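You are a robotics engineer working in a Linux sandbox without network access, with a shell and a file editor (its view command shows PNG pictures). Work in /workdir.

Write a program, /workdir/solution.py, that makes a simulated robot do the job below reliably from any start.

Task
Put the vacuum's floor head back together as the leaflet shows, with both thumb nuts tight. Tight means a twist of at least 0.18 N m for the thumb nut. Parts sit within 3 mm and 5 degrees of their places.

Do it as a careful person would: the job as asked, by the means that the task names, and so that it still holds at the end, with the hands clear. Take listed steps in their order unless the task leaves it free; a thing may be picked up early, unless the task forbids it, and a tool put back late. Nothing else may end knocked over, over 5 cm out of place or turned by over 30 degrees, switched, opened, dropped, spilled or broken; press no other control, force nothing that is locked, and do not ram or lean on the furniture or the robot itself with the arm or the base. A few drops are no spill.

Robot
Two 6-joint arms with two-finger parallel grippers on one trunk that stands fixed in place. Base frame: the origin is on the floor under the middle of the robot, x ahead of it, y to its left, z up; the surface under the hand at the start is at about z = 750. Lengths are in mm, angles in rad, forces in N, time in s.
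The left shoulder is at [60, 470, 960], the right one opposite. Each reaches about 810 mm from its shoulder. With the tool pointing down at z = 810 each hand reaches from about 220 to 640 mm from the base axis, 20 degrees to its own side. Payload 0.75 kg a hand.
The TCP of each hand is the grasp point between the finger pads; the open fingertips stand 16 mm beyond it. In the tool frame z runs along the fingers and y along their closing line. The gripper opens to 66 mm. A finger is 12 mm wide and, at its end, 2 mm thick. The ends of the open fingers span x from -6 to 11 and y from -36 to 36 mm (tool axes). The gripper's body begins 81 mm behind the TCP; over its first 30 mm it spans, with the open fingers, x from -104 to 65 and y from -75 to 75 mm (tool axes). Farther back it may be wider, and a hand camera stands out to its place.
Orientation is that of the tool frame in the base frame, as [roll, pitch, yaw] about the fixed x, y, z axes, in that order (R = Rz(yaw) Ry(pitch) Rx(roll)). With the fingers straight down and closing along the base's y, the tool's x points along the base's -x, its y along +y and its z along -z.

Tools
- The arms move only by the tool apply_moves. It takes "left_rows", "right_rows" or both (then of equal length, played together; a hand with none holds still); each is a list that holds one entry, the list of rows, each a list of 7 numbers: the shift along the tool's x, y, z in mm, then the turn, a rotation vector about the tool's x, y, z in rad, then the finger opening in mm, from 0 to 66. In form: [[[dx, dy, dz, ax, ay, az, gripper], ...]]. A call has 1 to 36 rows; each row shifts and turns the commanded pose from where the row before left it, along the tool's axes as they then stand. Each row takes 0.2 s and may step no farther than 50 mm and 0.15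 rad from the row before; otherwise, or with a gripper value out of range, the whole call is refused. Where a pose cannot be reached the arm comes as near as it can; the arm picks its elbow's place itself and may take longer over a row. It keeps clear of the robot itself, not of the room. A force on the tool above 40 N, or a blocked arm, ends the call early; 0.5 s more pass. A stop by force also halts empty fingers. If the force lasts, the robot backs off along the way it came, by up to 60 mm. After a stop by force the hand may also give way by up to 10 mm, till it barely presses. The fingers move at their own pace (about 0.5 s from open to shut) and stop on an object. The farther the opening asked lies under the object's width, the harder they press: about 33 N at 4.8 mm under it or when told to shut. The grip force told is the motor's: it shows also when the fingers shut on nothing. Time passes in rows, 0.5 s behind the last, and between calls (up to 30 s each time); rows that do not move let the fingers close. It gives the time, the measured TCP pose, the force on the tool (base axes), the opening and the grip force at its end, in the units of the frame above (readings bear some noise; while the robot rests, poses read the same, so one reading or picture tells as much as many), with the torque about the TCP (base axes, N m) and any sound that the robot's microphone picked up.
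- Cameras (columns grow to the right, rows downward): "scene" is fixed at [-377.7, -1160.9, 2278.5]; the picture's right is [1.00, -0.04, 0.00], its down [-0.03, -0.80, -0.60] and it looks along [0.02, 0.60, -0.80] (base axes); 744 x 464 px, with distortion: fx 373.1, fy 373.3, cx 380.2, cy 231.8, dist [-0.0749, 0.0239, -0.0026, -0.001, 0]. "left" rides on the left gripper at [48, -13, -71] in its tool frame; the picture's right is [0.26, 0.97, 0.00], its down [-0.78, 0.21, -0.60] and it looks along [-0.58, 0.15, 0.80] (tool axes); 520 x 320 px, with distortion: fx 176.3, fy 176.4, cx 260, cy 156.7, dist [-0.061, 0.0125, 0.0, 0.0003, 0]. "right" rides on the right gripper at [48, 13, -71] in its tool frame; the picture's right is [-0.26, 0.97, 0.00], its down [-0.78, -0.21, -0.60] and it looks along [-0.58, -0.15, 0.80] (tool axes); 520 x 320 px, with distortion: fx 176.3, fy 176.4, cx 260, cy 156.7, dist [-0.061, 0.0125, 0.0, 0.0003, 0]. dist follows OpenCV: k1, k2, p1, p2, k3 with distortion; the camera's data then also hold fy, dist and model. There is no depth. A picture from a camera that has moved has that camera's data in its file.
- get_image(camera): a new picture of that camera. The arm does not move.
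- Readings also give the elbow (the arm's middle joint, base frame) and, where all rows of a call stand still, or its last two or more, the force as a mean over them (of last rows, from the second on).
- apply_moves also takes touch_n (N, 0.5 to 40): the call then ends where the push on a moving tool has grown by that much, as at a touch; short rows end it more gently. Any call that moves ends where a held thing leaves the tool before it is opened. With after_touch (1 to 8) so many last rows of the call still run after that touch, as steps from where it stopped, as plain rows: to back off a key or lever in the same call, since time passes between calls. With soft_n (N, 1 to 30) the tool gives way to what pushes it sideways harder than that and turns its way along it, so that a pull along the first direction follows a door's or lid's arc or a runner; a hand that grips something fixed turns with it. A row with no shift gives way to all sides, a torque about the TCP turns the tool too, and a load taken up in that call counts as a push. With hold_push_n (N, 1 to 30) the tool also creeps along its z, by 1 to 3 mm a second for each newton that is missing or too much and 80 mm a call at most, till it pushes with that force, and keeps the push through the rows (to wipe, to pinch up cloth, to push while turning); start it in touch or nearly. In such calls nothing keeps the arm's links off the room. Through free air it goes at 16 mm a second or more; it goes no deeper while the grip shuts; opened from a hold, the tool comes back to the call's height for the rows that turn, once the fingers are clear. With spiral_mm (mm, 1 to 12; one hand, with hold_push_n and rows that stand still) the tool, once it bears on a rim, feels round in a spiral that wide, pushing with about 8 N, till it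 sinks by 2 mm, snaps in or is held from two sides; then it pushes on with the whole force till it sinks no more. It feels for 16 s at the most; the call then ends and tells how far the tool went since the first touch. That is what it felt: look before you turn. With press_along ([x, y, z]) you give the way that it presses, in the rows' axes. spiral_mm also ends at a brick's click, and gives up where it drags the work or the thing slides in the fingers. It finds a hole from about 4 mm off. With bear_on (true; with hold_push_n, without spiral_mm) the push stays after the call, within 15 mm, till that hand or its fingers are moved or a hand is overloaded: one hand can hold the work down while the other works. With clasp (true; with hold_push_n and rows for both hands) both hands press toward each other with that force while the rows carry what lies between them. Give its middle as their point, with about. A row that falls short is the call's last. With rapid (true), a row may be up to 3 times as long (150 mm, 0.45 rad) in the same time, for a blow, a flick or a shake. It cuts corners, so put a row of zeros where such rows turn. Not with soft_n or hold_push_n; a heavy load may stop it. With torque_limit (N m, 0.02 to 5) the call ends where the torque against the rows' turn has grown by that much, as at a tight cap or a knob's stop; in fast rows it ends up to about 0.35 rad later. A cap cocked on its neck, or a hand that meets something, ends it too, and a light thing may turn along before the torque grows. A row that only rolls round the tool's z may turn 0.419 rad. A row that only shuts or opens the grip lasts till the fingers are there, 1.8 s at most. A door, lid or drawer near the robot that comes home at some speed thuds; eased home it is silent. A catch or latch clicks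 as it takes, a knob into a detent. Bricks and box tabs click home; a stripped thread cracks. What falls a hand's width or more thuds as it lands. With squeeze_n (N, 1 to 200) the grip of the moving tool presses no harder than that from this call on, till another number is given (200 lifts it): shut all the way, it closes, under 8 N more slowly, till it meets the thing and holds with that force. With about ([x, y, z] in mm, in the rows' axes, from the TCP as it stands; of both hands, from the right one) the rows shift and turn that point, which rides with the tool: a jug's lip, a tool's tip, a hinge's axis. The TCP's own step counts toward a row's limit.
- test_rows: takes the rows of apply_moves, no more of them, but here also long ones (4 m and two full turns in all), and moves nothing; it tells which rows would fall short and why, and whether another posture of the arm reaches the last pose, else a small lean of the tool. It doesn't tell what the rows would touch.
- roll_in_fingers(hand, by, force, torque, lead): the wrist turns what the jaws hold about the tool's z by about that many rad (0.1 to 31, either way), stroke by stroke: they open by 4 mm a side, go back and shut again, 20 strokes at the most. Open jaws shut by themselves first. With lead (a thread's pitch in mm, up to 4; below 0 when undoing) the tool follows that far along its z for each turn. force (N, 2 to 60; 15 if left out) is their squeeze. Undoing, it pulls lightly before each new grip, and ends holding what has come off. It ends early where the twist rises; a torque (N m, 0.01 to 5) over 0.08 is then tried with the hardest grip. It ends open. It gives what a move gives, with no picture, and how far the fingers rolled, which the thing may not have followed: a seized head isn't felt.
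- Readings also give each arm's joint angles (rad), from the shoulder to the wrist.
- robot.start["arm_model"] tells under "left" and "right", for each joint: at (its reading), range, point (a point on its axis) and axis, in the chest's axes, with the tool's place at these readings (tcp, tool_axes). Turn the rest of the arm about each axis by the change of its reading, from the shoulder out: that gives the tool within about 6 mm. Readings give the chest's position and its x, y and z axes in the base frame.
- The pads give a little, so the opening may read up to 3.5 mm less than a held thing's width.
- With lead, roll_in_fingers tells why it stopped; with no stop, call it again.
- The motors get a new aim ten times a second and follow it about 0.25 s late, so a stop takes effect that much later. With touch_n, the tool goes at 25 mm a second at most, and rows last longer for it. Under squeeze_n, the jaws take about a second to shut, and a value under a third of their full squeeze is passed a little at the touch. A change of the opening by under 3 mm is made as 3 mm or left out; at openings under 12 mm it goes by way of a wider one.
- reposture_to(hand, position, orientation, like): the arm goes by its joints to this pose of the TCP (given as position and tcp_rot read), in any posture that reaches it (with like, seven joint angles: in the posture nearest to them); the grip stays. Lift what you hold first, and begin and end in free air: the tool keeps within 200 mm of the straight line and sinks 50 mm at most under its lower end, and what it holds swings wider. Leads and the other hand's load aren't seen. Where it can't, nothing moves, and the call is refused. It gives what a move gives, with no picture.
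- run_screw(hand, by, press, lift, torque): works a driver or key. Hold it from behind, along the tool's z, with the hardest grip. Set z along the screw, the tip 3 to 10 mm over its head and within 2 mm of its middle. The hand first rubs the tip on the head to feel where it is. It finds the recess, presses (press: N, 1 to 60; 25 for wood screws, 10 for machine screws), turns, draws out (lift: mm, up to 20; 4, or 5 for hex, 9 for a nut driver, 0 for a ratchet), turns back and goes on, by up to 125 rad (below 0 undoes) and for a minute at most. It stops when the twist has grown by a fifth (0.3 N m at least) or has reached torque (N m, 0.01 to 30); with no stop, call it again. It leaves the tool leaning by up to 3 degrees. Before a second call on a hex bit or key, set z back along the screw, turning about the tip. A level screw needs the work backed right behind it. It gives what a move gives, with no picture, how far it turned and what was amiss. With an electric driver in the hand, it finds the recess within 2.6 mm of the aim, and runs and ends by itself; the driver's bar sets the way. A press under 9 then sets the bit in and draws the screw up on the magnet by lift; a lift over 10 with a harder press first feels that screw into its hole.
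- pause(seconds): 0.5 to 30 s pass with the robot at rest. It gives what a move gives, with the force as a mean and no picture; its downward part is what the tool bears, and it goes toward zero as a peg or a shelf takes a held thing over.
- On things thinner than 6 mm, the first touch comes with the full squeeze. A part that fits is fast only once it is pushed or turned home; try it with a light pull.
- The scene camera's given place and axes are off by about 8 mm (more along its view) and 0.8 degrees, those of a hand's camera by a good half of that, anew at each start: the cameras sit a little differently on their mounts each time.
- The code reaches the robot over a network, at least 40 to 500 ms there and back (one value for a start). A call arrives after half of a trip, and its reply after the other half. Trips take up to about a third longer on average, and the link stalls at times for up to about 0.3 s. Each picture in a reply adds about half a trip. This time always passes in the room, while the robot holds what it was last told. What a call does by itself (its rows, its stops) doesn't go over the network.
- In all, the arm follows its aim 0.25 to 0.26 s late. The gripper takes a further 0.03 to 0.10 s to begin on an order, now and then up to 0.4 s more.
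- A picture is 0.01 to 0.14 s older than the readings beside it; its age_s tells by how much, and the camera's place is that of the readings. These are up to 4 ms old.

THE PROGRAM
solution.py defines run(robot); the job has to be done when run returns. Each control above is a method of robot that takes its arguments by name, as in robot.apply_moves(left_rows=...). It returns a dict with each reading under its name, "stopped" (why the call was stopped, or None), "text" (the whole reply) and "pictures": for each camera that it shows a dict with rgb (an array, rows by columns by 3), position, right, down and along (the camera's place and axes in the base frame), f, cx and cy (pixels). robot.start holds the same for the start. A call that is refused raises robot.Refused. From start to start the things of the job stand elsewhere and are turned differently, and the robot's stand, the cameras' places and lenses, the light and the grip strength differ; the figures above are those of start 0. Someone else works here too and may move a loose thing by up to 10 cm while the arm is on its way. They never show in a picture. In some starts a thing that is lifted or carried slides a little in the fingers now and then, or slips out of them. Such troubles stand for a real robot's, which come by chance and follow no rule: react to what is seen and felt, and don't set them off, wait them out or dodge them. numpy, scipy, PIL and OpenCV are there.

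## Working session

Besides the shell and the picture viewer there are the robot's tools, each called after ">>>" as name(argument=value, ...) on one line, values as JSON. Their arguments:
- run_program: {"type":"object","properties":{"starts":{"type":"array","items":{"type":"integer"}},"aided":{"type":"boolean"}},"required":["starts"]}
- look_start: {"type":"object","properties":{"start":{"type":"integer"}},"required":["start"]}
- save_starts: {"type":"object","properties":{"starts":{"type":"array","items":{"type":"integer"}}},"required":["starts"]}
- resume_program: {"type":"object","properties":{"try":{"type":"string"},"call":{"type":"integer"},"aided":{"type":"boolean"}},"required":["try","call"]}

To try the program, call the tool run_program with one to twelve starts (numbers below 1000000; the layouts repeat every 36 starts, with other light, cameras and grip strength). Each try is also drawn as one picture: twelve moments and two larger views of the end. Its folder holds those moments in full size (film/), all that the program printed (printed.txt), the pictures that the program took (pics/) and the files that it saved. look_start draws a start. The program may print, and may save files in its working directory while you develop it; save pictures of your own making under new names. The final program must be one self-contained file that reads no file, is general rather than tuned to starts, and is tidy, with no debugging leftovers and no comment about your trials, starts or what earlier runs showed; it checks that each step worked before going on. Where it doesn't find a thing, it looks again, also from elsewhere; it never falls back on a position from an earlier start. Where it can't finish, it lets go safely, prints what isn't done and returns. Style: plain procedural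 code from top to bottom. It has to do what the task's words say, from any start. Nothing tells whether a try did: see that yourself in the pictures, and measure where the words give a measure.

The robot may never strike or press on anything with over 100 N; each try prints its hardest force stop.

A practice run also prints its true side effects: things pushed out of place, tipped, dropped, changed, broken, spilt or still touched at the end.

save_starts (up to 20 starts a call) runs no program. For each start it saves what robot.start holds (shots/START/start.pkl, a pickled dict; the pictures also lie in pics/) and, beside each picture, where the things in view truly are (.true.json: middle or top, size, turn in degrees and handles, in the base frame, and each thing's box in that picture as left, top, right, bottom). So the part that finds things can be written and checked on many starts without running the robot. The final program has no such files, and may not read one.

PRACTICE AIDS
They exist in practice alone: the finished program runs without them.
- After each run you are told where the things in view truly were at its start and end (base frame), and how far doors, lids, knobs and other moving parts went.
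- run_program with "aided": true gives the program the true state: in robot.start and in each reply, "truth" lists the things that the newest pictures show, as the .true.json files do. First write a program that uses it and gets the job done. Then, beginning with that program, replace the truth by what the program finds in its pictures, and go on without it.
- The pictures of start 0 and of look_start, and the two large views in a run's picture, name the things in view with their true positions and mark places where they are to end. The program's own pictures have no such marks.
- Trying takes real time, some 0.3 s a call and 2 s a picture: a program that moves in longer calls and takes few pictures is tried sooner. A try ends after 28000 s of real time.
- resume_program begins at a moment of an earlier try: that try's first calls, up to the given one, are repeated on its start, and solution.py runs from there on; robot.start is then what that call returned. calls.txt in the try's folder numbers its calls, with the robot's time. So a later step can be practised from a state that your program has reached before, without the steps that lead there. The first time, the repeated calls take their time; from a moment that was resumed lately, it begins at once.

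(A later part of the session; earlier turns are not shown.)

View /workdir/pics/a.png

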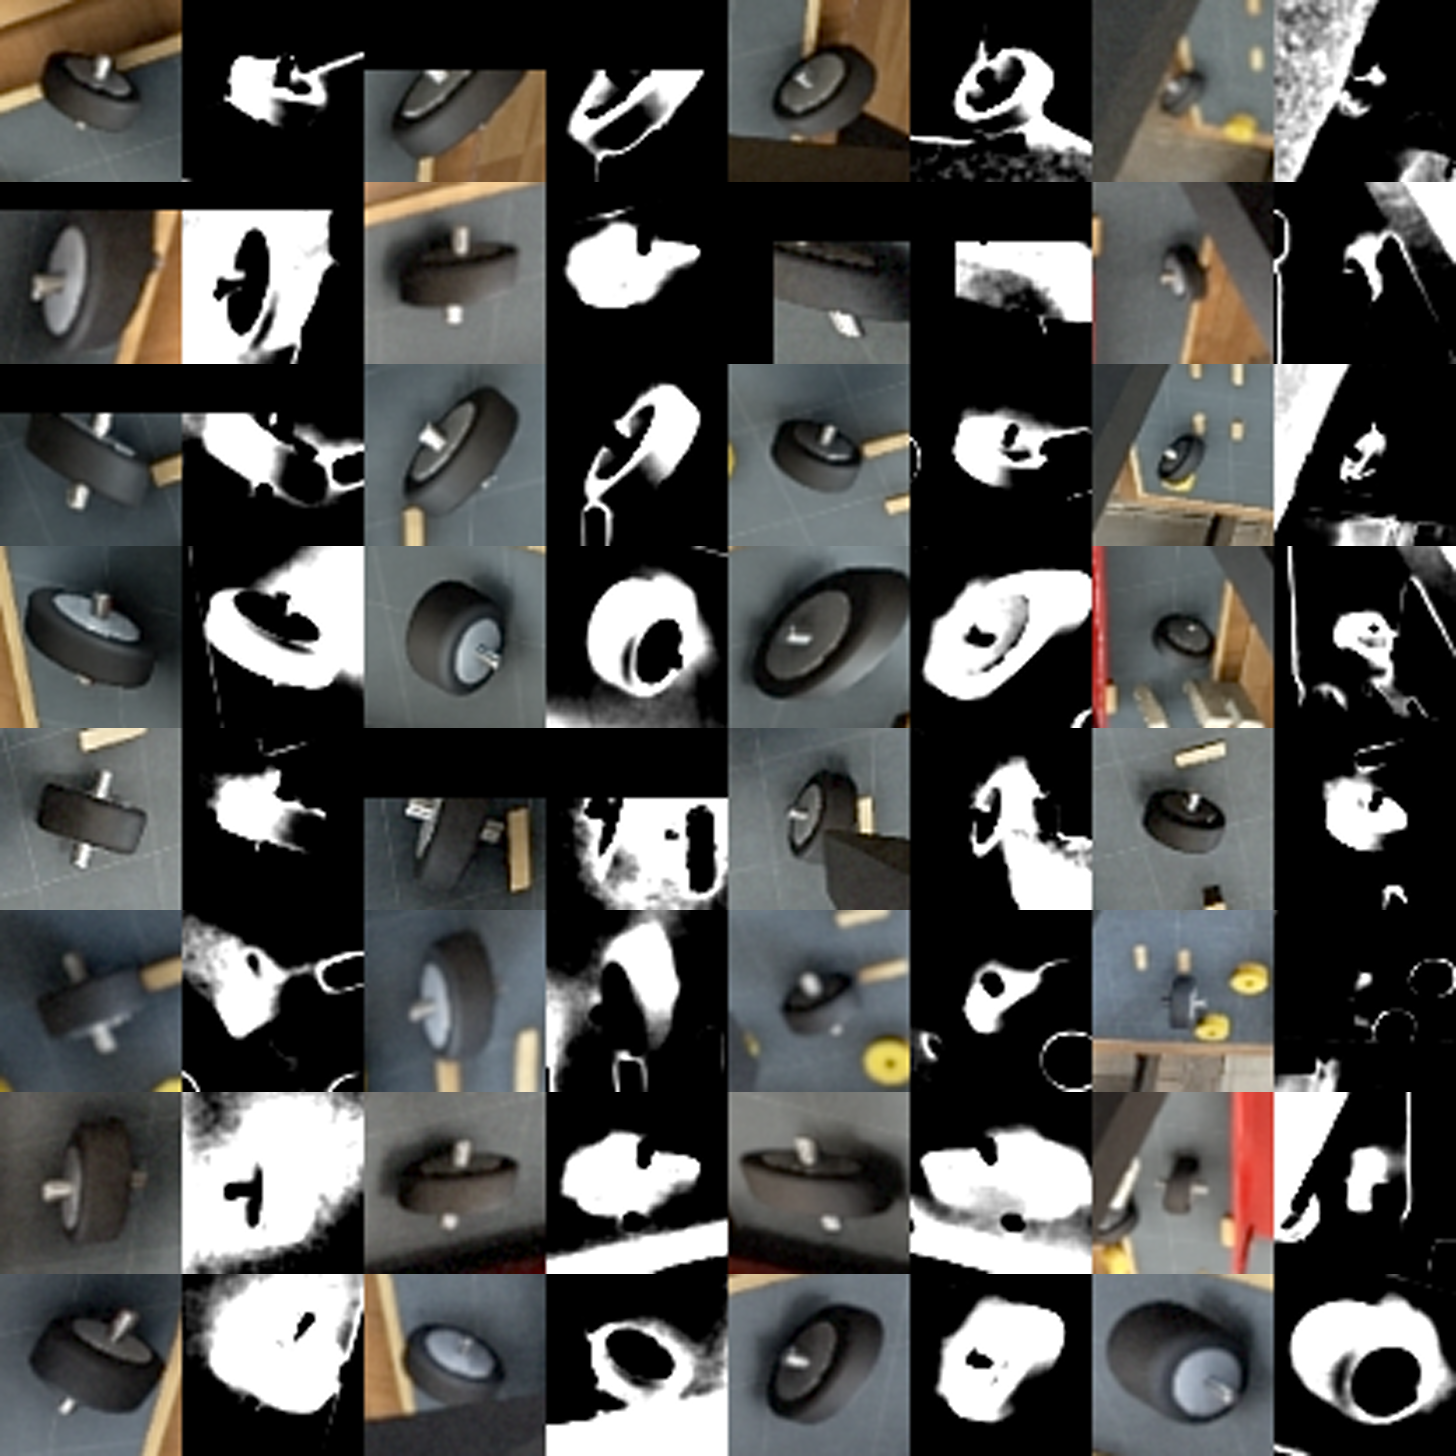

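```bash
cd /workdir; wc -l src/*.py; cat src/a_geom.py src/b_move.py
```

```text
  167 src/a_geom.py
  163 src/b_move.py
  312 src/c_cam.py
  170 src/d_model.py
   47 src/e_find.py
  120 src/f_detect.py
  169 src/g_plan.py
  291 src/h_hand.py
   54 src/hook.py
   95 src/i_board.py
 1588 total
"""Puts the vacuum's floor head together: bearing blocks, brush roller, wheels, sole plate, thumb nuts.

All places are in the board's frame: its origin is the middle of the mat, x points away from the
robot, z up. The hand cameras find themselves from the mat's printed grid, which also calibrates
the arms. Parts are found by colour and measured by fitting their edges. Lengths are in mm.
"""
from types import SimpleNamespace

import cv2
import numpy as np
import scipy.fft
from scipy.optimize import least_squares
from scipy.spatial import ConvexHull, cKDTree
from scipy.spatial.transform import Rotation

S = SimpleNamespace()  # what the program knows as it runs
HANDS = ("left", "right")
SIDE = {"left": 1, "right": -1}
OTHER = {"left": "right", "right": "left"}
X, Y, Z = np.eye(3)


class Trouble(Exception):
    """A step cannot be finished."""


# ---------------------------------------------------------------- poses (4 x 4 matrices)

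def turn(vector):
    return cv2.Rodrigues(np.array(vector, float))[0]


def turn_of(R):
    return Rotation.from_matrix(R[:3, :3]).as_rotvec()


def pose(place=(0, 0, 0), R=np.eye(3)):
    T = np.eye(4)
    T[:3, :3], T[:3, 3] = R[:3, :3], place
    return T


def flat(x, y, z=0, yaw=0):
    return pose((x, y, z), turn(yaw * Z))


def inv(T):
    return pose(-T[:3, :3].T @ T[:3, 3], T[:3, :3].T)


def carry(T, points):
    return np.asarray(points, float) @ T[:3, :3].T + T[:3, 3]


def nudge(T, step):
    """T shifted by step[:3] and turned about its own origin by step[3:], in the outer axes."""
    return pose(T[:3, 3] + step[:3], turn(step[3:]) @ T[:3, :3])


def gap(A, B):
    """The step that nudges A onto B."""
    return np.r_[B[:3, 3] - A[:3, 3], turn_of(B[:3, :3] @ A[:3, :3].T)]


def shifted(T, by):
    return pose(T[:3, 3] + by, T)


def backed(T, by):
    """T drawn back along its own z."""
    return shifted(T, -by * T[:3, 2])


def norm(v):
    return np.linalg.norm(v, axis=-1)


def unit(v):
    return v / np.maximum(norm(v), 1e-9)[..., None]


def wrap(angle, period=2 * np.pi):
    return (angle + period / 2) % period - period / 2


def heading(v):
    return np.arctan2(v[1], v[0])


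# ---------------------------------------------------------------- the arms

SHOULDER = {hand: np.array([60., 470 * SIDE[hand], 960]) for hand in HANDS}
UPPER_ARM, FOREARM, WRIST = np.array([59.55, 0, 300]), 300., 199.75
TIP = pose((3.5, 0, 16))  # the middle between the fingertips, in the tool's frame
DOWN = np.diag([-1., 1, -1])
LOWEST = np.array([-2.6, -1.6, .36, -1.9, .25, -3.0])
HIGHEST = np.array([2.6, 1.17, 2.9, 1.9, 2.15, 3.0])
FRICTION = np.array([4.3, 12.5, 7.5, 2.5, 2.5, 4.5]) / 1000  # by how much a moving joint trails its command
STIFFNESS = np.array([73, 265, 230, 50, 100, 20]) * 1000  # N mm for each rad


def forward(hand, q):
    """The TCP's pose in the base frame at the joint angles q."""
    waist = turn(q[0] * Z)
    forearm = waist @ turn((q[1] + q[2] - np.pi / 2) * Y)
    wrist = SHOULDER[hand] + waist @ turn(q[1] * Y) @ UPPER_ARM + FOREARM * forearm[:, 0]
    R = forearm @ turn(q[3] * X) @ turn(q[4] * Y) @ turn(q[5] * X) @ turn(np.pi / 2 * Y)
    return pose(wrist + WRIST * R[:, 2], R)


def backward(hand, T):
    """The joint angles for a pose of the TCP in the base frame; a stretched arm beyond its reach."""
    d = T[:3, 3] - WRIST * T[:3, 2] - SHOULDER[hand]
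    upper, crank = norm(UPPER_ARM), np.arctan2(UPPER_ARM[0], UPPER_ARM[2])
    span = min(norm(d), upper + FOREARM - 1e-3)
    waist = heading(d)
    shoulder = (np.arctan2(norm(d[:2]), d[2]) - crank
                - np.arccos((upper ** 2 + span ** 2 - FOREARM ** 2) / (2 * upper * span)))
    elbow = np.pi + crank - np.arccos((upper ** 2 + FOREARM ** 2 - span ** 2) / (2 * upper * FOREARM))
    M = (turn(waist * Z) @ turn((shoulder + elbow - np.pi / 2) * Y)).T @ T[:3, :3] @ turn(-np.pi / 2 * Y)
    return np.array([waist, shoulder, elbow, np.arctan2(M[1, 0], -M[2, 0]),
                     np.arccos(np.clip(M[0, 0], -1, 1)), np.arctan2(M[0, 1], M[0, 2])])


# S.cal holds the board's x, y, z and yaw in the base frame, then for each hand the errors of its
# six joint readings and of its camera's mount. S.cov is the covariance of all these.
OFFSETS = {"left": slice(4, 10), "right": slice(16, 22)}
MOUNT = {"left": slice(10, 16), "right": slice(22, 28)}


def tip_at(hand, q=None, cal=None):
    """Where the fingertips truly are over the board when the joints read q."""
    q, cal = S.q[hand] if q is None else q, S.cal if cal is None else cal
    return inv(flat(*cal[:4])) @ forward(hand, q + cal[OFFSETS[hand]]) @ TIP


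def joints_for(hand, T):
    return backward(hand, flat(*S.cal[:4]) @ T @ inv(TIP)) - S.cal[OFFSETS[hand]]


def reaches(hand, *poses):
    angles = np.array([joints_for(hand, T) for T in poses])
    both = np.r_[angles, angles + S.cal[OFFSETS[hand]]]
    return bool(np.all(both > LOWEST) and np.all(both < HIGHEST))


def strain(hand, T):
    """How awkward a pose is for the arm: 0 at ease, more with a stretched elbow or a wound-up wrist."""
    q = joints_for(hand, T)
    return 8 * max(0, .8 - q[2]) + .1 * abs(q[5]) + 4 * max(0, abs(q[5]) - 2.5) + 4 * max(0, .5 - q[4])


def mount(hand, cal=None):
    """The camera's pose in the frame of the fingertips."""
    return nudge(S.mount[hand], (S.cal if cal is None else cal)[MOUNT[hand]])


def downward(place, yaw=0., lean=(0, 0, 0)):
    """A pose of the fingertips; at yaw 0 they close along y and the camera is on the robot's side."""
    return pose(place, turn(lean) @ turn(yaw * Z) @ DOWN)


def outward(hand, place):
    """The axis about which the tool leans so that its tips reach farther toward place."""
    return np.cross(unit((place - carry(inv(flat(*S.cal[:4])), SHOULDER[hand])) * [1, 1, 0]), Z)


# ---------------------------------------------------------------- moving

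def read(reply):
    S.reply = reply
    for hand in HANDS:
        R = Rotation.from_euler("xyz", reply[hand + "_tcp_rot"]).as_matrix()
        S.q[hand] = backward(hand, pose(reply[hand + "_position"], R))
        S.width[hand] = reply[hand + "_grip_width"]


def send(hand, steps, **options):
    """Plays steps in the tool's axes, a row each; gives why they were cut short, or None."""
    rows = [[*map(float, step), float(S.grip[hand])] for step in steps]
    for first in range(0, len(rows), 36):
        reply = S.robot.apply_moves(**{hand + "_rows": [rows[first:first + 36]]}, **options)
        read(reply)
        if reply["stopped"] or "out of reach" in reply["text"]:
            S.aim[hand] = S.q[hand].copy()
            return reply["stopped"] or "out of reach"
    return None


def play(hand, aims, rest=2, **options):
    """Commands the joint angles in aims, a row each."""
    poses = [forward(hand, q) for q in [S.aim[hand], *aims]]
    steps = [inv(A) @ B for A, B in zip(poses, poses[1:])] + [np.eye(4)] * rest
    stopped = send(hand, [np.r_[T[:3, 3], turn_of(T)] for T in steps], **options)
    if stopped:
        raise Trouble(f"the {hand} arm was stopped: {stopped}")
    S.aim[hand] = aims[-1] if len(aims) else S.aim[hand]


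def roll(hand, angle, step=.4, **options):
    """Turns the last joint alone to that angle; gives why it was cut short, or None."""
    by = angle - S.q[hand][5]
    count = int(abs(by) / step) + 1
    stopped = send(hand, [[0, 0, 0, 0, 0, by / count]] * count + [[0] * 6] * 2, **options)
    if not stopped:
        lead = np.r_[(S.aim[hand] - S.q[hand])[:5], by]
        S.aim[hand] = S.q[hand] + np.clip(lead, -FRICTION, FRICTION)
    return stopped


def line(hand, q0, q1, speed):
    """Joint angles, a row apart, that take the wrist along a straight line, easing in and out."""
    A, B = forward(hand, q0), forward(hand, q1)
    wrists = [T[:3, 3] - WRIST * T[:3, 2] for T in (A, B)]
    length = max(norm(B[:3, 3] - A[:3, 3]), norm(wrists[1] - wrists[0]))
    count = int(max(length / (speed * .2), np.abs(q1 - q0).sum() / .4, norm(gap(A, B)[3:]) / .08,
                    abs(q1[5] - q0[5]) / .07)) + 1
    path = []
    for t in np.arange(1, count + 1) / count:
        t -= .4 * np.sin(2 * np.pi * t) / (2 * np.pi)
        axis = unit(A[:3, 2] + t * (B[:3, 2] - A[:3, 2]))
        across = unit(np.cross(axis, A[:3, 0] if abs(axis @ A[:3, 0]) < .9 else A[:3, 1]))
        R = np.c_[across, np.cross(axis, across), axis]
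        q = backward(hand, pose(wrists[0] + t * (wrists[1] - wrists[0]) + WRIST * axis, R))
        path.append(np.r_[q[:5], q0[5] + t * (q1[5] - q0[5])])
    return path


def follow(hand, path, free=True, **options):
    """Takes the joints along path, leading each one by its friction in the way that it moves."""
    lead, at, aims = S.aim[hand] - S.q[hand], S.q[hand], []
    for q in path:
        moves = np.abs(q - at) > .0008
        lead, at = np.where(moves, FRICTION * np.sign(q - at), lead), np.where(moves, q, at)
        aims.append(at + lead)
    play(hand, aims, **options)
    if free:
        S.aim[hand] = S.q[hand] + lead


def glide(hand, *poses, speed=140, **options):
    """Moves the fingertips through the poses in straight lines."""
    if not reaches(hand, poses[-1]):
        raise Trouble(f"the {hand} arm cannot reach far enough")
    path = [S.q[hand]]
    for T in poses:
        path += line(hand, path[-1], joints_for(hand, T), speed)
    follow(hand, path[1:], **options)


def slopes(hand, q):
    """How the fingertips shift and turn with each joint."""
    return np.array([gap(tip_at(hand, q), tip_at(hand, q + 1e-4 * e)) / 1e-4 for e in np.eye(6)])


def creep(hand, place, height_matters=.3):
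    """One small shift of the command, chosen so that the joints' friction leaves the tips at place."""
    q, now, lead = S.q[hand], tip_at(hand), S.aim[hand] - S.q[hand]
    J = slopes(hand, q)
    wanted, best = place - now[:3, 3], place - now[:3, 3]
    for spacing in (1, .2):
        shifts = best + spacing * np.mgrid[-8:9, -8:9, -8:9].reshape(3, -1).T
        pull = lead + shifts @ np.linalg.inv(J)[:3]
        motion = (pull - np.clip(pull, -FRICTION, FRICTION)) @ J
        best = shifts[np.argmin((((motion[:, :3] - wanted) * [1, 1, height_matters]) ** 2).sum(1)
                                + (25 * norm(motion[:, 3:])) ** 2 + .004 * norm(shifts - wanted) ** 2)]
    start, shift = forward(hand, S.aim[hand]), turn(S.cal[3] * Z) @ best
    count = int(norm(shift) / 3) + 2
    play(hand, [backward(hand, shifted(start, shift * (i + 1) / count)) for i in range(count)], rest=1)
    moved = S.q[hand] - q
    S.aim[hand] = S.q[hand] + np.where(np.abs(moved) > .003, FRICTION * np.sign(moved),
                                       np.clip(S.aim[hand] - S.q[hand], -FRICTION, FRICTION))


def settle(hand, place, tolerance=.7, height_matters=.3):
    for _ in range(5):
        if norm((place - tip_at(hand)[:3, 3]) * [1, 1, height_matters]) < tolerance:
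            break
        creep(hand, place, height_matters)


def command(hand, aim, step=.012, rest=2):
    """Shifts the command evenly to the joint angles aim, wherever the arm itself gets."""
    count = int(np.abs(aim - S.aim[hand]).max() / step) + 1
    play(hand, list(np.linspace(S.aim[hand], aim, count + 1)[1:]), rest)


def relax(hand):
    """Takes the command back to where the arm is, so that it no longer presses."""
    command(hand, S.q[hand].copy())


def jaws(hand, width, **options):
    S.grip[hand] = width
    play(hand, [], rest=4, **options)
    return S.width[hand]


def raised(hand, T, height):
    """T lifted to at least that height, drawn in toward the shoulder as far as the reach needs."""
    T = shifted(T, Z * max(0, height - T[2, 3]))
    for _ in range(30):
        if reaches(hand, T):
            break
        T = shifted(T, 4 * np.cross(outward(hand, T[:3, 3]), Z))
    return T


def travel(hand, T, height=85):
    """Takes the fingertips to T over everything that stands on the board."""
    if S.out != hand:
        park(OTHER[hand])
        S.out = hand
    now = tip_at(hand)
    if norm(gap(now, T)[:2]) > 25 or norm(gap(now, T)[3:]) > .3:
        start = [raised(hand, now, height)] if now[2, 3] < height - 5 else []
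        glide(hand, *start, raised(hand, T, height) if T[2, 3] < height else T)
        if T[2, 3] >= height:
            return
    glide(hand, T, speed=80)


def park(hand):
    """Takes a hand out of the other's way, over its own end of the board."""
    now = tip_at(hand)
    T = inv(flat(*S.cal[:4])) @ downward((330, 400 * SIDE[hand], 960))
    if norm(gap(now, T)[:3]) > 40:
        glide(hand, raised(hand, now, 110), T)
```

```bash
cd /workdir; cat src/c_cam.py
```

```text
# ---------------------------------------------------------------- the hand cameras

def project(view, points, cam=None):
    """The pixels at which points are seen."""
    cam = view.cam if cam is None else cam
    p = (points - cam[:3, 3]) @ cam[:3, :3]
    x, y = p[..., 0] / np.maximum(p[..., 2], .01), p[..., 1] / np.maximum(p[..., 2], .01)
    k, r2 = view.dist, np.minimum(x * x + y * y, 5)
    radial = 1 + r2 * (k[0] + r2 * (k[1] + r2 * k[4]))
    x, y = np.clip(x, -20, 20), np.clip(y, -20, 20)
    u = x * radial + 2 * k[2] * x * y + k[3] * (r2 + 2 * np.minimum(x * x, 5))
    v = y * radial + 2 * k[3] * x * y + k[2] * (r2 + 2 * np.minimum(y * y, 5))
    return np.stack([view.K[0, 2] + view.K[0, 0] * u, view.K[1, 2] + view.K[1, 1] * v], -1)


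def rays(view, pixels):
    """The directions of pixels in the camera's axes, with z = 1."""
    xy = cv2.undistortPointsIter(np.array(pixels, float).reshape(-1, 1, 2), view.K, view.dist,
                                 None, None, (3, 20, 1e-6)).reshape(-1, 2)
    return np.c_[xy, np.ones(len(xy))]


def sample(image, pixels, outside=None):
    """The image's values at any array of pixels."""
    row = np.asarray(pixels, np.float32).reshape(-1, 2)
    padded = np.r_[row, np.zeros((256 - len(row) % 256, 2), np.float32)].reshape(-1, 256, 2)
    border = dict(borderMode=cv2.BORDER_REPLICATE) if outside is None else dict(borderValue=outside)
    values = cv2.remap(image, padded, None, cv2.INTER_LINEAR, **border)
    return values.reshape(-1, *image.shape[2:])[:len(row)].reshape(*np.shape(pixels)[:-1], *image.shape[2:])


def outline(view, bodies, cam=None):
    """A picture that is 1 where any of the convex bodies, each given by its corners, is seen."""
    cam = view.cam if cam is None else cam
    image = np.zeros(view.rgb.shape[:2], np.uint8)
    for corners in bodies:
        i, j = np.triu_indices(len(corners), 1)
        t = np.linspace(0, 1, 9 if len(corners) < 30 else 3)[:, None, None]
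        points = (corners[i] + t * (corners[j] - corners[i])).reshape(-1, 3)
        points = points[(points - cam[:3, 3]) @ cam[:3, 2] > 3]
        if len(points):
            hull = cv2.convexHull(np.round(project(view, points, cam) * 8).astype(np.int32))
            cv2.fillConvexPoly(image, hull, 1, shift=3)
    return image


# One finger about the middle of its tip, y outward: a wedge and the knuckle below the camera.
FINGER = [np.array([(-4.5, 0, 0), (5, 0, 0), (-4.5, 2, 0), (5, 2, 0), (-29, 7, -66), (-29, 28, -66),
                    (16, 26, -56), (15, 5, -52), (16, 9, -91), (-24, 9, -91), (16, 30, -91)], float),
          np.array([(16 + 8.5 * np.cos(a), y, -67 + 8.5 * np.sin(a))
                    for a in np.arange(10) * np.pi / 5 for y in (7, 27)])]
# Its three straight edges against the background, each with a direction that leaves the finger.
FINGER_EDGES = [((5.1, 2.1, 0), (11.2, 15.5, -31), X, 14), ((-4.5, 0, 0), (-25.35, 5.7, -56), -X, 14),
                ((2.7, 0, 0), (-2.1, 0, 0), Z, 4)]


def fingers(width):
    return [(corners + [0, width / 2, 0]) * [1, side, 1] for side in (1, -1) for corners in FINGER]


def find_mount(hand, views):
    """Measures how the camera sits on its mount from the open fingers in its pictures."""
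    grey = cv2.GaussianBlur(np.mean([v.rgb.mean(2) for v in views], 0).astype(np.float32), (0, 0), .7)
    points, along, away = [], [], []
    for side in (1, -1):
        for a, b, out, count in FINGER_EDGES:
            a, b = [(np.array(p) + [0, S.width[hand] / 2, 0]) * [1, side, 1] for p in (a, b)]
            points += [a + t * (b - a) for t in np.linspace(.08, 1, count)]
            along, away = along + [unit(b - a)] * count, away + [out] * count
    points, view = np.array(points), views[0]

    def seen(error, shift=0):
        return project(view, points + shift, nudge(S.mount[hand], error))

    error = np.zeros(6)
    normal = unit((seen(error, .2 * np.array(along)) - seen(error))[:, ::-1] * [1, -1])
    normal *= np.sign(((seen(error, .2 * np.array(away)) - seen(error)) * normal).sum(1))[:, None]
    shifts = np.mgrid[-15:16, -15:16, -15:16].reshape(3, -1).T
    pixels, shade = seen(error, -shifts[:, None]), np.log(grey + 15)
    contrast = sample(shade, pixels + 1.5 * normal) - sample(shade, pixels - 1.5 * normal)
    error[:3] = shifts[np.clip(contrast, -.5, .7).mean(1).argmax()]
    spread = np.array([4, 4, 4, .006, .006, .006])
    for reach in (3, 2, 1.5):
        steps = np.arange(-reach - 1, reach + 1.01, .125)
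        profile = sample(grey, seen(error)[:, None] + steps[:, None] * normal[:, None])
        rise = profile[:, 16:] - profile[:, :-16]
        found = seen(error) + steps[8 + rise.argmax(1), None] * normal
        weight = np.clip(rise.max(1) / 15, 0, 1) / .4
        fit = least_squares(lambda e: np.r_[((seen(e) - found) * normal).sum(1) * weight, e / spread],
                            error, x_scale=spread, loss="cauchy")
        error = fit.x
    part = MOUNT[hand]
    S.cal[part], S.cov[part], S.cov[:, part] = error, 0, 0
    S.cov[part, part] = np.linalg.inv(fit.jac.T @ fit.jac + np.diag(spread ** -2.) / 2)


MAT = np.array([184., 434])  # half sizes of the mat within the board's wooden rim


def mat_lines():
    """The mat's grid lines and outline in short pieces: points on each, the way across it, and which are outline."""
    pieces = [(level * across + (start + np.linspace(1.5, 23.5, 12))[:, None] * along, across * (-1) ** (level < 0),
               abs(level) == half)
              for across, along, half, length in ((X, Y, *MAT), (Y, X, *MAT[::-1]))
              for level in [*np.arange(-400, 401, 50), -half, half] if abs(level) <= half
              for start in np.arange(-425, 425, 25) if abs(start + 12.5) + 12.5 < length]
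    return [np.array(column) for column in zip(*pieces)]


LINES, ACROSS, RIM = mat_lines()


def rough_camera(view, cov):
    """The camera's pose, within cov of its guess, that best explains where mat, wood and red housing are seen."""
    pixels = 6 * np.argwhere(view.free[::6, ::6] > 0)[:, ::-1]
    colour, ray = sample(view.smooth, pixels) + 10, rays(view, pixels).astype(np.float32)
    warm = np.clip((np.log(colour[:, 0] / colour[:, 2]) - .27) / .12, -1, 1)
    mat = np.where(warm > 0, -warm, -warm * (np.abs(colour[:, 1] - 112) < 70))
    red = np.where(colour[:, 0] > 2 * colour[:, 1:].max(1), 2, -np.abs(mat) * .7)

    def scores(errors):
        d = (Rotation.from_rotvec(errors[:, 3:]).as_matrix() @ view.cam[:3, :3]).astype(np.float32) @ ray.T
        place = (view.cam[:3, 3] + errors[:, :3]).astype(np.float32)[..., None]
        slope = d[:, :2] / np.maximum(-d[:, 2:], .05)

        def inside(x, z, half):
            hit = place[:, :2] + slope * (place[:, 2:] - z)
            return np.clip(np.minimum(half[0] - np.abs(hit[:, 0] - x), half[1] - np.abs(hit[:, 1])) / 5 + .5, 0, 1)

        housing = np.maximum.reduce([inside(-32, 0, (60, 125)), inside(-32, 30, (60, 125)), inside(-64, 40, (28, 125))])
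        return (inside(0, 0, MAT.astype(np.float32)) * (1 - housing)) @ mat + housing @ red

    dice, weight = np.random.default_rng(0), np.linalg.inv(cov)
    errors = dice.multivariate_normal(np.zeros(6), 1.5 * cov, 300 + 20 * int(min(np.sqrt(cov[0, 0]), 100)))
    for _ in range(16):
        total = np.concatenate([scores(errors[i:i + 200]) for i in range(0, len(errors), 200)])
        best = errors[np.argsort(((errors @ weight) * errors).sum(1) - total)[:20]]
        errors = np.r_[best[:5], dice.multivariate_normal(best[:10].mean(0), 1.6 * np.cov(best.T), 150)]
    return nudge(view.cam, best[0])


def lines_seen(view, cam):
    """Looks across the pieces of the mat's lines in half pixels. Gives at each step where the line lies
    and how clear it is, and how the pieces' pixels move with the camera."""
    pixels, way = project(view, LINES, cam), unit(LINES - cam[:3, 3])
    seen = (sample(view.mat, pixels, 0) > .99) & (way @ cam[:3, 2] > .4) & (way[..., 2] < -.35)
    ok = (seen.sum(1) >= 6) & (RIM | (norm(LINES[:, 6] - cam[:3, 3]) < 480))
    points, pixels, weights = LINES[ok], pixels[ok], seen[ok] / seen[ok].sum(1, keepdims=True)
    normals = unit(np.gradient(pixels, axis=1)[..., ::-1] * [1, -1])
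    normals *= np.sign(((project(view, points + ACROSS[ok, None], cam) - pixels) * normals).sum(2))[..., None]
    J = np.stack([(((project(view, points, nudge(cam, 1e-4 * e)) - pixels) * normals).sum(2) * weights).sum(1) / 1e-4
                  for e in np.eye(6)], 1)
    steps = np.arange(-25, 25.1, .5)
    grey = sample(cv2.GaussianBlur(view.rgb.mean(2), (0, 0), .8), pixels[:, :, None] + steps[:, None] * normals[:, :, None])
    grey, squares = [(values * weights[..., None]).sum(1) for values in (grey, grey ** 2)]
    before, at, after = grey[:, :-12], grey[:, 6:-6], grey[:, 12:]
    ridge, level = at - (before + after) / 2, 20 + (before + after) / 2
    even = (squares - grey ** 2)[:, 6:-6] < (.08 * level) ** 2
    clear = np.clip((ridge - .3 * np.abs(before - after)) / level * 70 - .4, 0, 1) * even * (ridge < .5 * level)
    rise = grey[:, 8:-4] - grey[:, 4:-8]
    ridge, clear = np.where(RIM[ok, None], rise, ridge), np.where(RIM[ok, None], np.clip(rise / level * 5 - .3, 0, 1), clear)
    before, at, after = ridge[:, :-2], ridge[:, 1:-1], ridge[:, 2:]
    offsets = steps[7:-7] + np.clip(.25 * (before - after) / np.minimum(before - 2 * at + after, -1e-6), -.5, .5)
    return offsets, clear[:, 1:-1] * ((at >= after) & (at > before)), J, RIM[ok]


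def best_shift(clear, J, cov):
    """The error, of about the covariance cov, that moves most points onto clear marks; J tells how they move."""
    clear, middle = np.pad(clear.astype(np.float32), ((0, 0), (8, 8))), clear.shape[1] // 2 + 8
    dice, weight = np.random.default_rng(0), np.linalg.inv(cov)
    errors = np.r_[np.zeros((1, 6)), dice.normal(size=(3000, 6)) @ np.linalg.cholesky(cov).T]
    for blur, keep in ((2, 60), (1.4, 60), (1.1, 20), (.8, 5), (.6, 1)):
        support = np.minimum(cv2.GaussianBlur(clear, (17, 1), 2 * blur) * blur * 5, 1)
        columns = np.clip(np.round(2 * errors @ J.T + middle).astype(int), 0, 2 * middle)
        scores = support[np.arange(len(J)), columns].mean(1) - .004 * ((errors @ weight) * errors).sum(1)
        best = errors[np.argsort(-scores)[:keep]]
        stride = np.linalg.cholesky(np.linalg.inv(9 * weight + 2 * J.T @ J / len(J) / blur ** 2))
        errors = np.r_[best, np.repeat(best, 900 // keep, 0) + dice.normal(size=(900, 6)) @ stride.T]
    return best[0]


def nearest_marks(offsets, clear, reach):
    """For each point the offset and the clearness of the best mark nearby."""
    nearest = np.arange(len(clear)), (clear * np.exp(-.5 * (offsets / (.6 * reach)) ** 2)).argmax(1)
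    return offsets[nearest], clear[nearest]


def fit_mat(view, cam, cov, pixels=None):
    """The camera's pose by the mat's lines, within cov of the guess cam, which may be known to be right to so many pixels.

    Gives the pose, its information matrix, how many pieces bear it out and what share they are."""
    _, clear, J, _ = lines_seen(view, cam)
    if len(J) < 5:
        return cam, np.eye(6), 0, 0
    weight = np.linalg.inv(cov) + (J.T @ J / len(J) / pixels ** 2 if pixels else 0)
    error = best_shift(clear, J, np.linalg.inv(weight))
    for reach in (3, 2, 1.5, 1.5, 1.5):
        offsets, clear, J, rim = lines_seen(view, nudge(cam, error))
        off, clear = nearest_marks(offsets, clear, reach)
        JW = J.T * clear / (1 + (off / (.4 * reach)) ** 2) ** 2 / (np.where(rim, 1, .25) * reach) ** 2
        information = JW @ J + np.diag([1e-4] * 3 + [1] * 3)
        measured = error + np.linalg.solve(information, JW @ off)
        error = np.linalg.solve(information + weight, information @ measured)
    borne = clear * np.exp(-(off / .8) ** 2)
    view.dbg = (rim.sum(), borne[rim].sum(), (~rim).sum(), borne[~rim].sum())
    return nudge(cam, measured), information, borne.sum(), borne.sum() / max(len(J), 1)


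def camera_at(hand, q, cal):
    return tip_at(hand, q, cal) @ mount(hand, cal)


def camera_slopes(hand, q, cal):
    """How the camera's pose changes with each number of the calibration."""
    cam, J = camera_at(hand, q, cal), np.zeros((6, len(cal)))
    for i in np.r_[0:4, OFFSETS[hand], MOUNT[hand]]:
        J[:, i] = gap(cam, camera_at(hand, q, cal + 1e-4 * np.eye(len(cal))[i])) / 1e-4
    return J


def learn(view, cam, information):
    """Updates the calibration (a Kalman filter) with one measured pose of a camera."""
    noise = np.linalg.inv(information) + np.diag([.1 ** 2] * 3 + [.0004 ** 2] * 3)
    cal = S.cal
    for _ in range(3):
        J = camera_slopes(view.hand, view.q, cal)
        gain = S.cov @ J.T @ np.linalg.inv(J @ S.cov @ J.T + noise)
        cal = S.cal + gain @ (gap(camera_at(view.hand, view.q, cal), cam) + J @ (cal - S.cal))
    S.cal, S.cov = cal, S.cov - gain @ J @ S.cov
    S.cov = (S.cov + S.cov.T) / 2


def loosen_board(by):
    """Lets the calibration expect that the board has moved by about so much."""
    S.cov[:4, :4] += np.diag([by, by, 0, by / 400]) ** 2


def camera_of(picture):
    u, _, v = np.linalg.svd(np.array([picture["right"], picture["down"], picture["along"]]).T)
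    return pose(picture["position"], u @ v)


def photograph(hand):
    picture = S.robot.get_image(camera=hand)["pictures"][hand]
    K = np.array([[picture["f"], 0, picture["cx"]], [0, picture.get("fy", picture["f"]), picture["cy"]], [0, 0, 1]])
    q = backward(hand, camera_of(picture) @ inv(TIP @ S.mount[hand]))
    return SimpleNamespace(hand=hand, q=q, K=K, dist=np.array(picture.get("dist", [0] * 5), float),
                           rgb=picture["rgb"].astype(np.float32), width=S.width[hand])


def mask_fingers(view):
    covered = cv2.dilate(outline(view, fingers(view.width), mount(view.hand)), np.ones((5, 5), np.uint8))
    view.free = np.pad(1 - covered[3:-3, 3:-3], 3).astype(np.float32)
    view.smooth, view.mat = cv2.GaussianBlur(view.rgb, (0, 0), .6), view.free


def mask_parts(view):
    """Keeps the search for the mat's lines to where nothing stands on it."""
    if S.held is not None and S.out == view.hand:
        S.held.T = tip_at(view.hand, view.q) @ S.held.grip
    covered = outline(view, [carry(part.T, SHAPES[part.kind].hull) for part in [S.housing, *S.parts]]
                      + [solid.corners for solid in FIXTURES])
    view.mat = view.free * (1 - cv2.dilate(covered, np.ones((7, 7), np.uint8)))


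def locate(view):
    """Finds where over the board the camera was, and learns from it."""
    hand = view.hand
    joints, moved = OFFSETS[hand], np.minimum(np.abs(view.q - S.looked[hand]), .5)
    S.cov[joints, joints] += np.diag(.0005 ** 2 + (.002 * moved) ** 2)
    S.looked[hand] = view.q
    loosen_board(.15)
    guess, J = camera_at(hand, view.q, S.cal), camera_slopes(hand, view.q, S.cal)
    cov, slid = J @ S.cov @ J.T, J[:, :4] @ np.diag([4, 4, .5, .01]) ** 2 @ J[:, :4].T
    view.cam, view.located = guess, False
    lost = np.trace(cov[:3, :3]) > 50
    if lost:
        view.cam = rough_camera(view, cov)
    mask_parts(view)
    if S.held is None or S.held.kind != "plate":
        cam, information, count, share = fit_mat(view, view.cam, 2 * cov + slid, 5 * lost)
        miss = gap(guess, cam)
        odd = miss @ np.linalg.solve(cov + np.linalg.inv(information), miss)
        spy(view, lost, miss, count, share, information, odd)
        view.located = count * share > 9 or count > 6 and share > .2 and odd < 40
        if view.located and odd > 40:
            loosen_board(norm(miss[:2]))
            S.cov[joints, joints] += np.eye(6) * (norm(miss[3:]) / 2) ** 2
        if view.located:
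            learn(view, cam, information)
    view.cam = camera_at(hand, view.q, S.cal)
    view.tip = view.cam @ inv(mount(hand))
    return view


def look(hand):
    view = photograph(hand)
    mask_fingers(view)
    return locate(view)


def vantage(hand, place, distance, yaw=0., pixel_row=-.5, tilt=0.):
    """The pose from which the camera sees place over the fingertips, as steeply as the arm can."""
    eye = mount(hand) @ pose(distance * unit(np.array([0, pixel_row, 1])))
    for lean in np.radians(np.arange(0, 50, 4)):
        T = downward((0, 0, 0), yaw, (lean + tilt) * outward(hand, np.array(place, float)))
        T = shifted(T, place - (T @ eye)[:3, 3])
        if reaches(hand, T) and joints_for(hand, T)[2] > .6:
            return T
    return None
```

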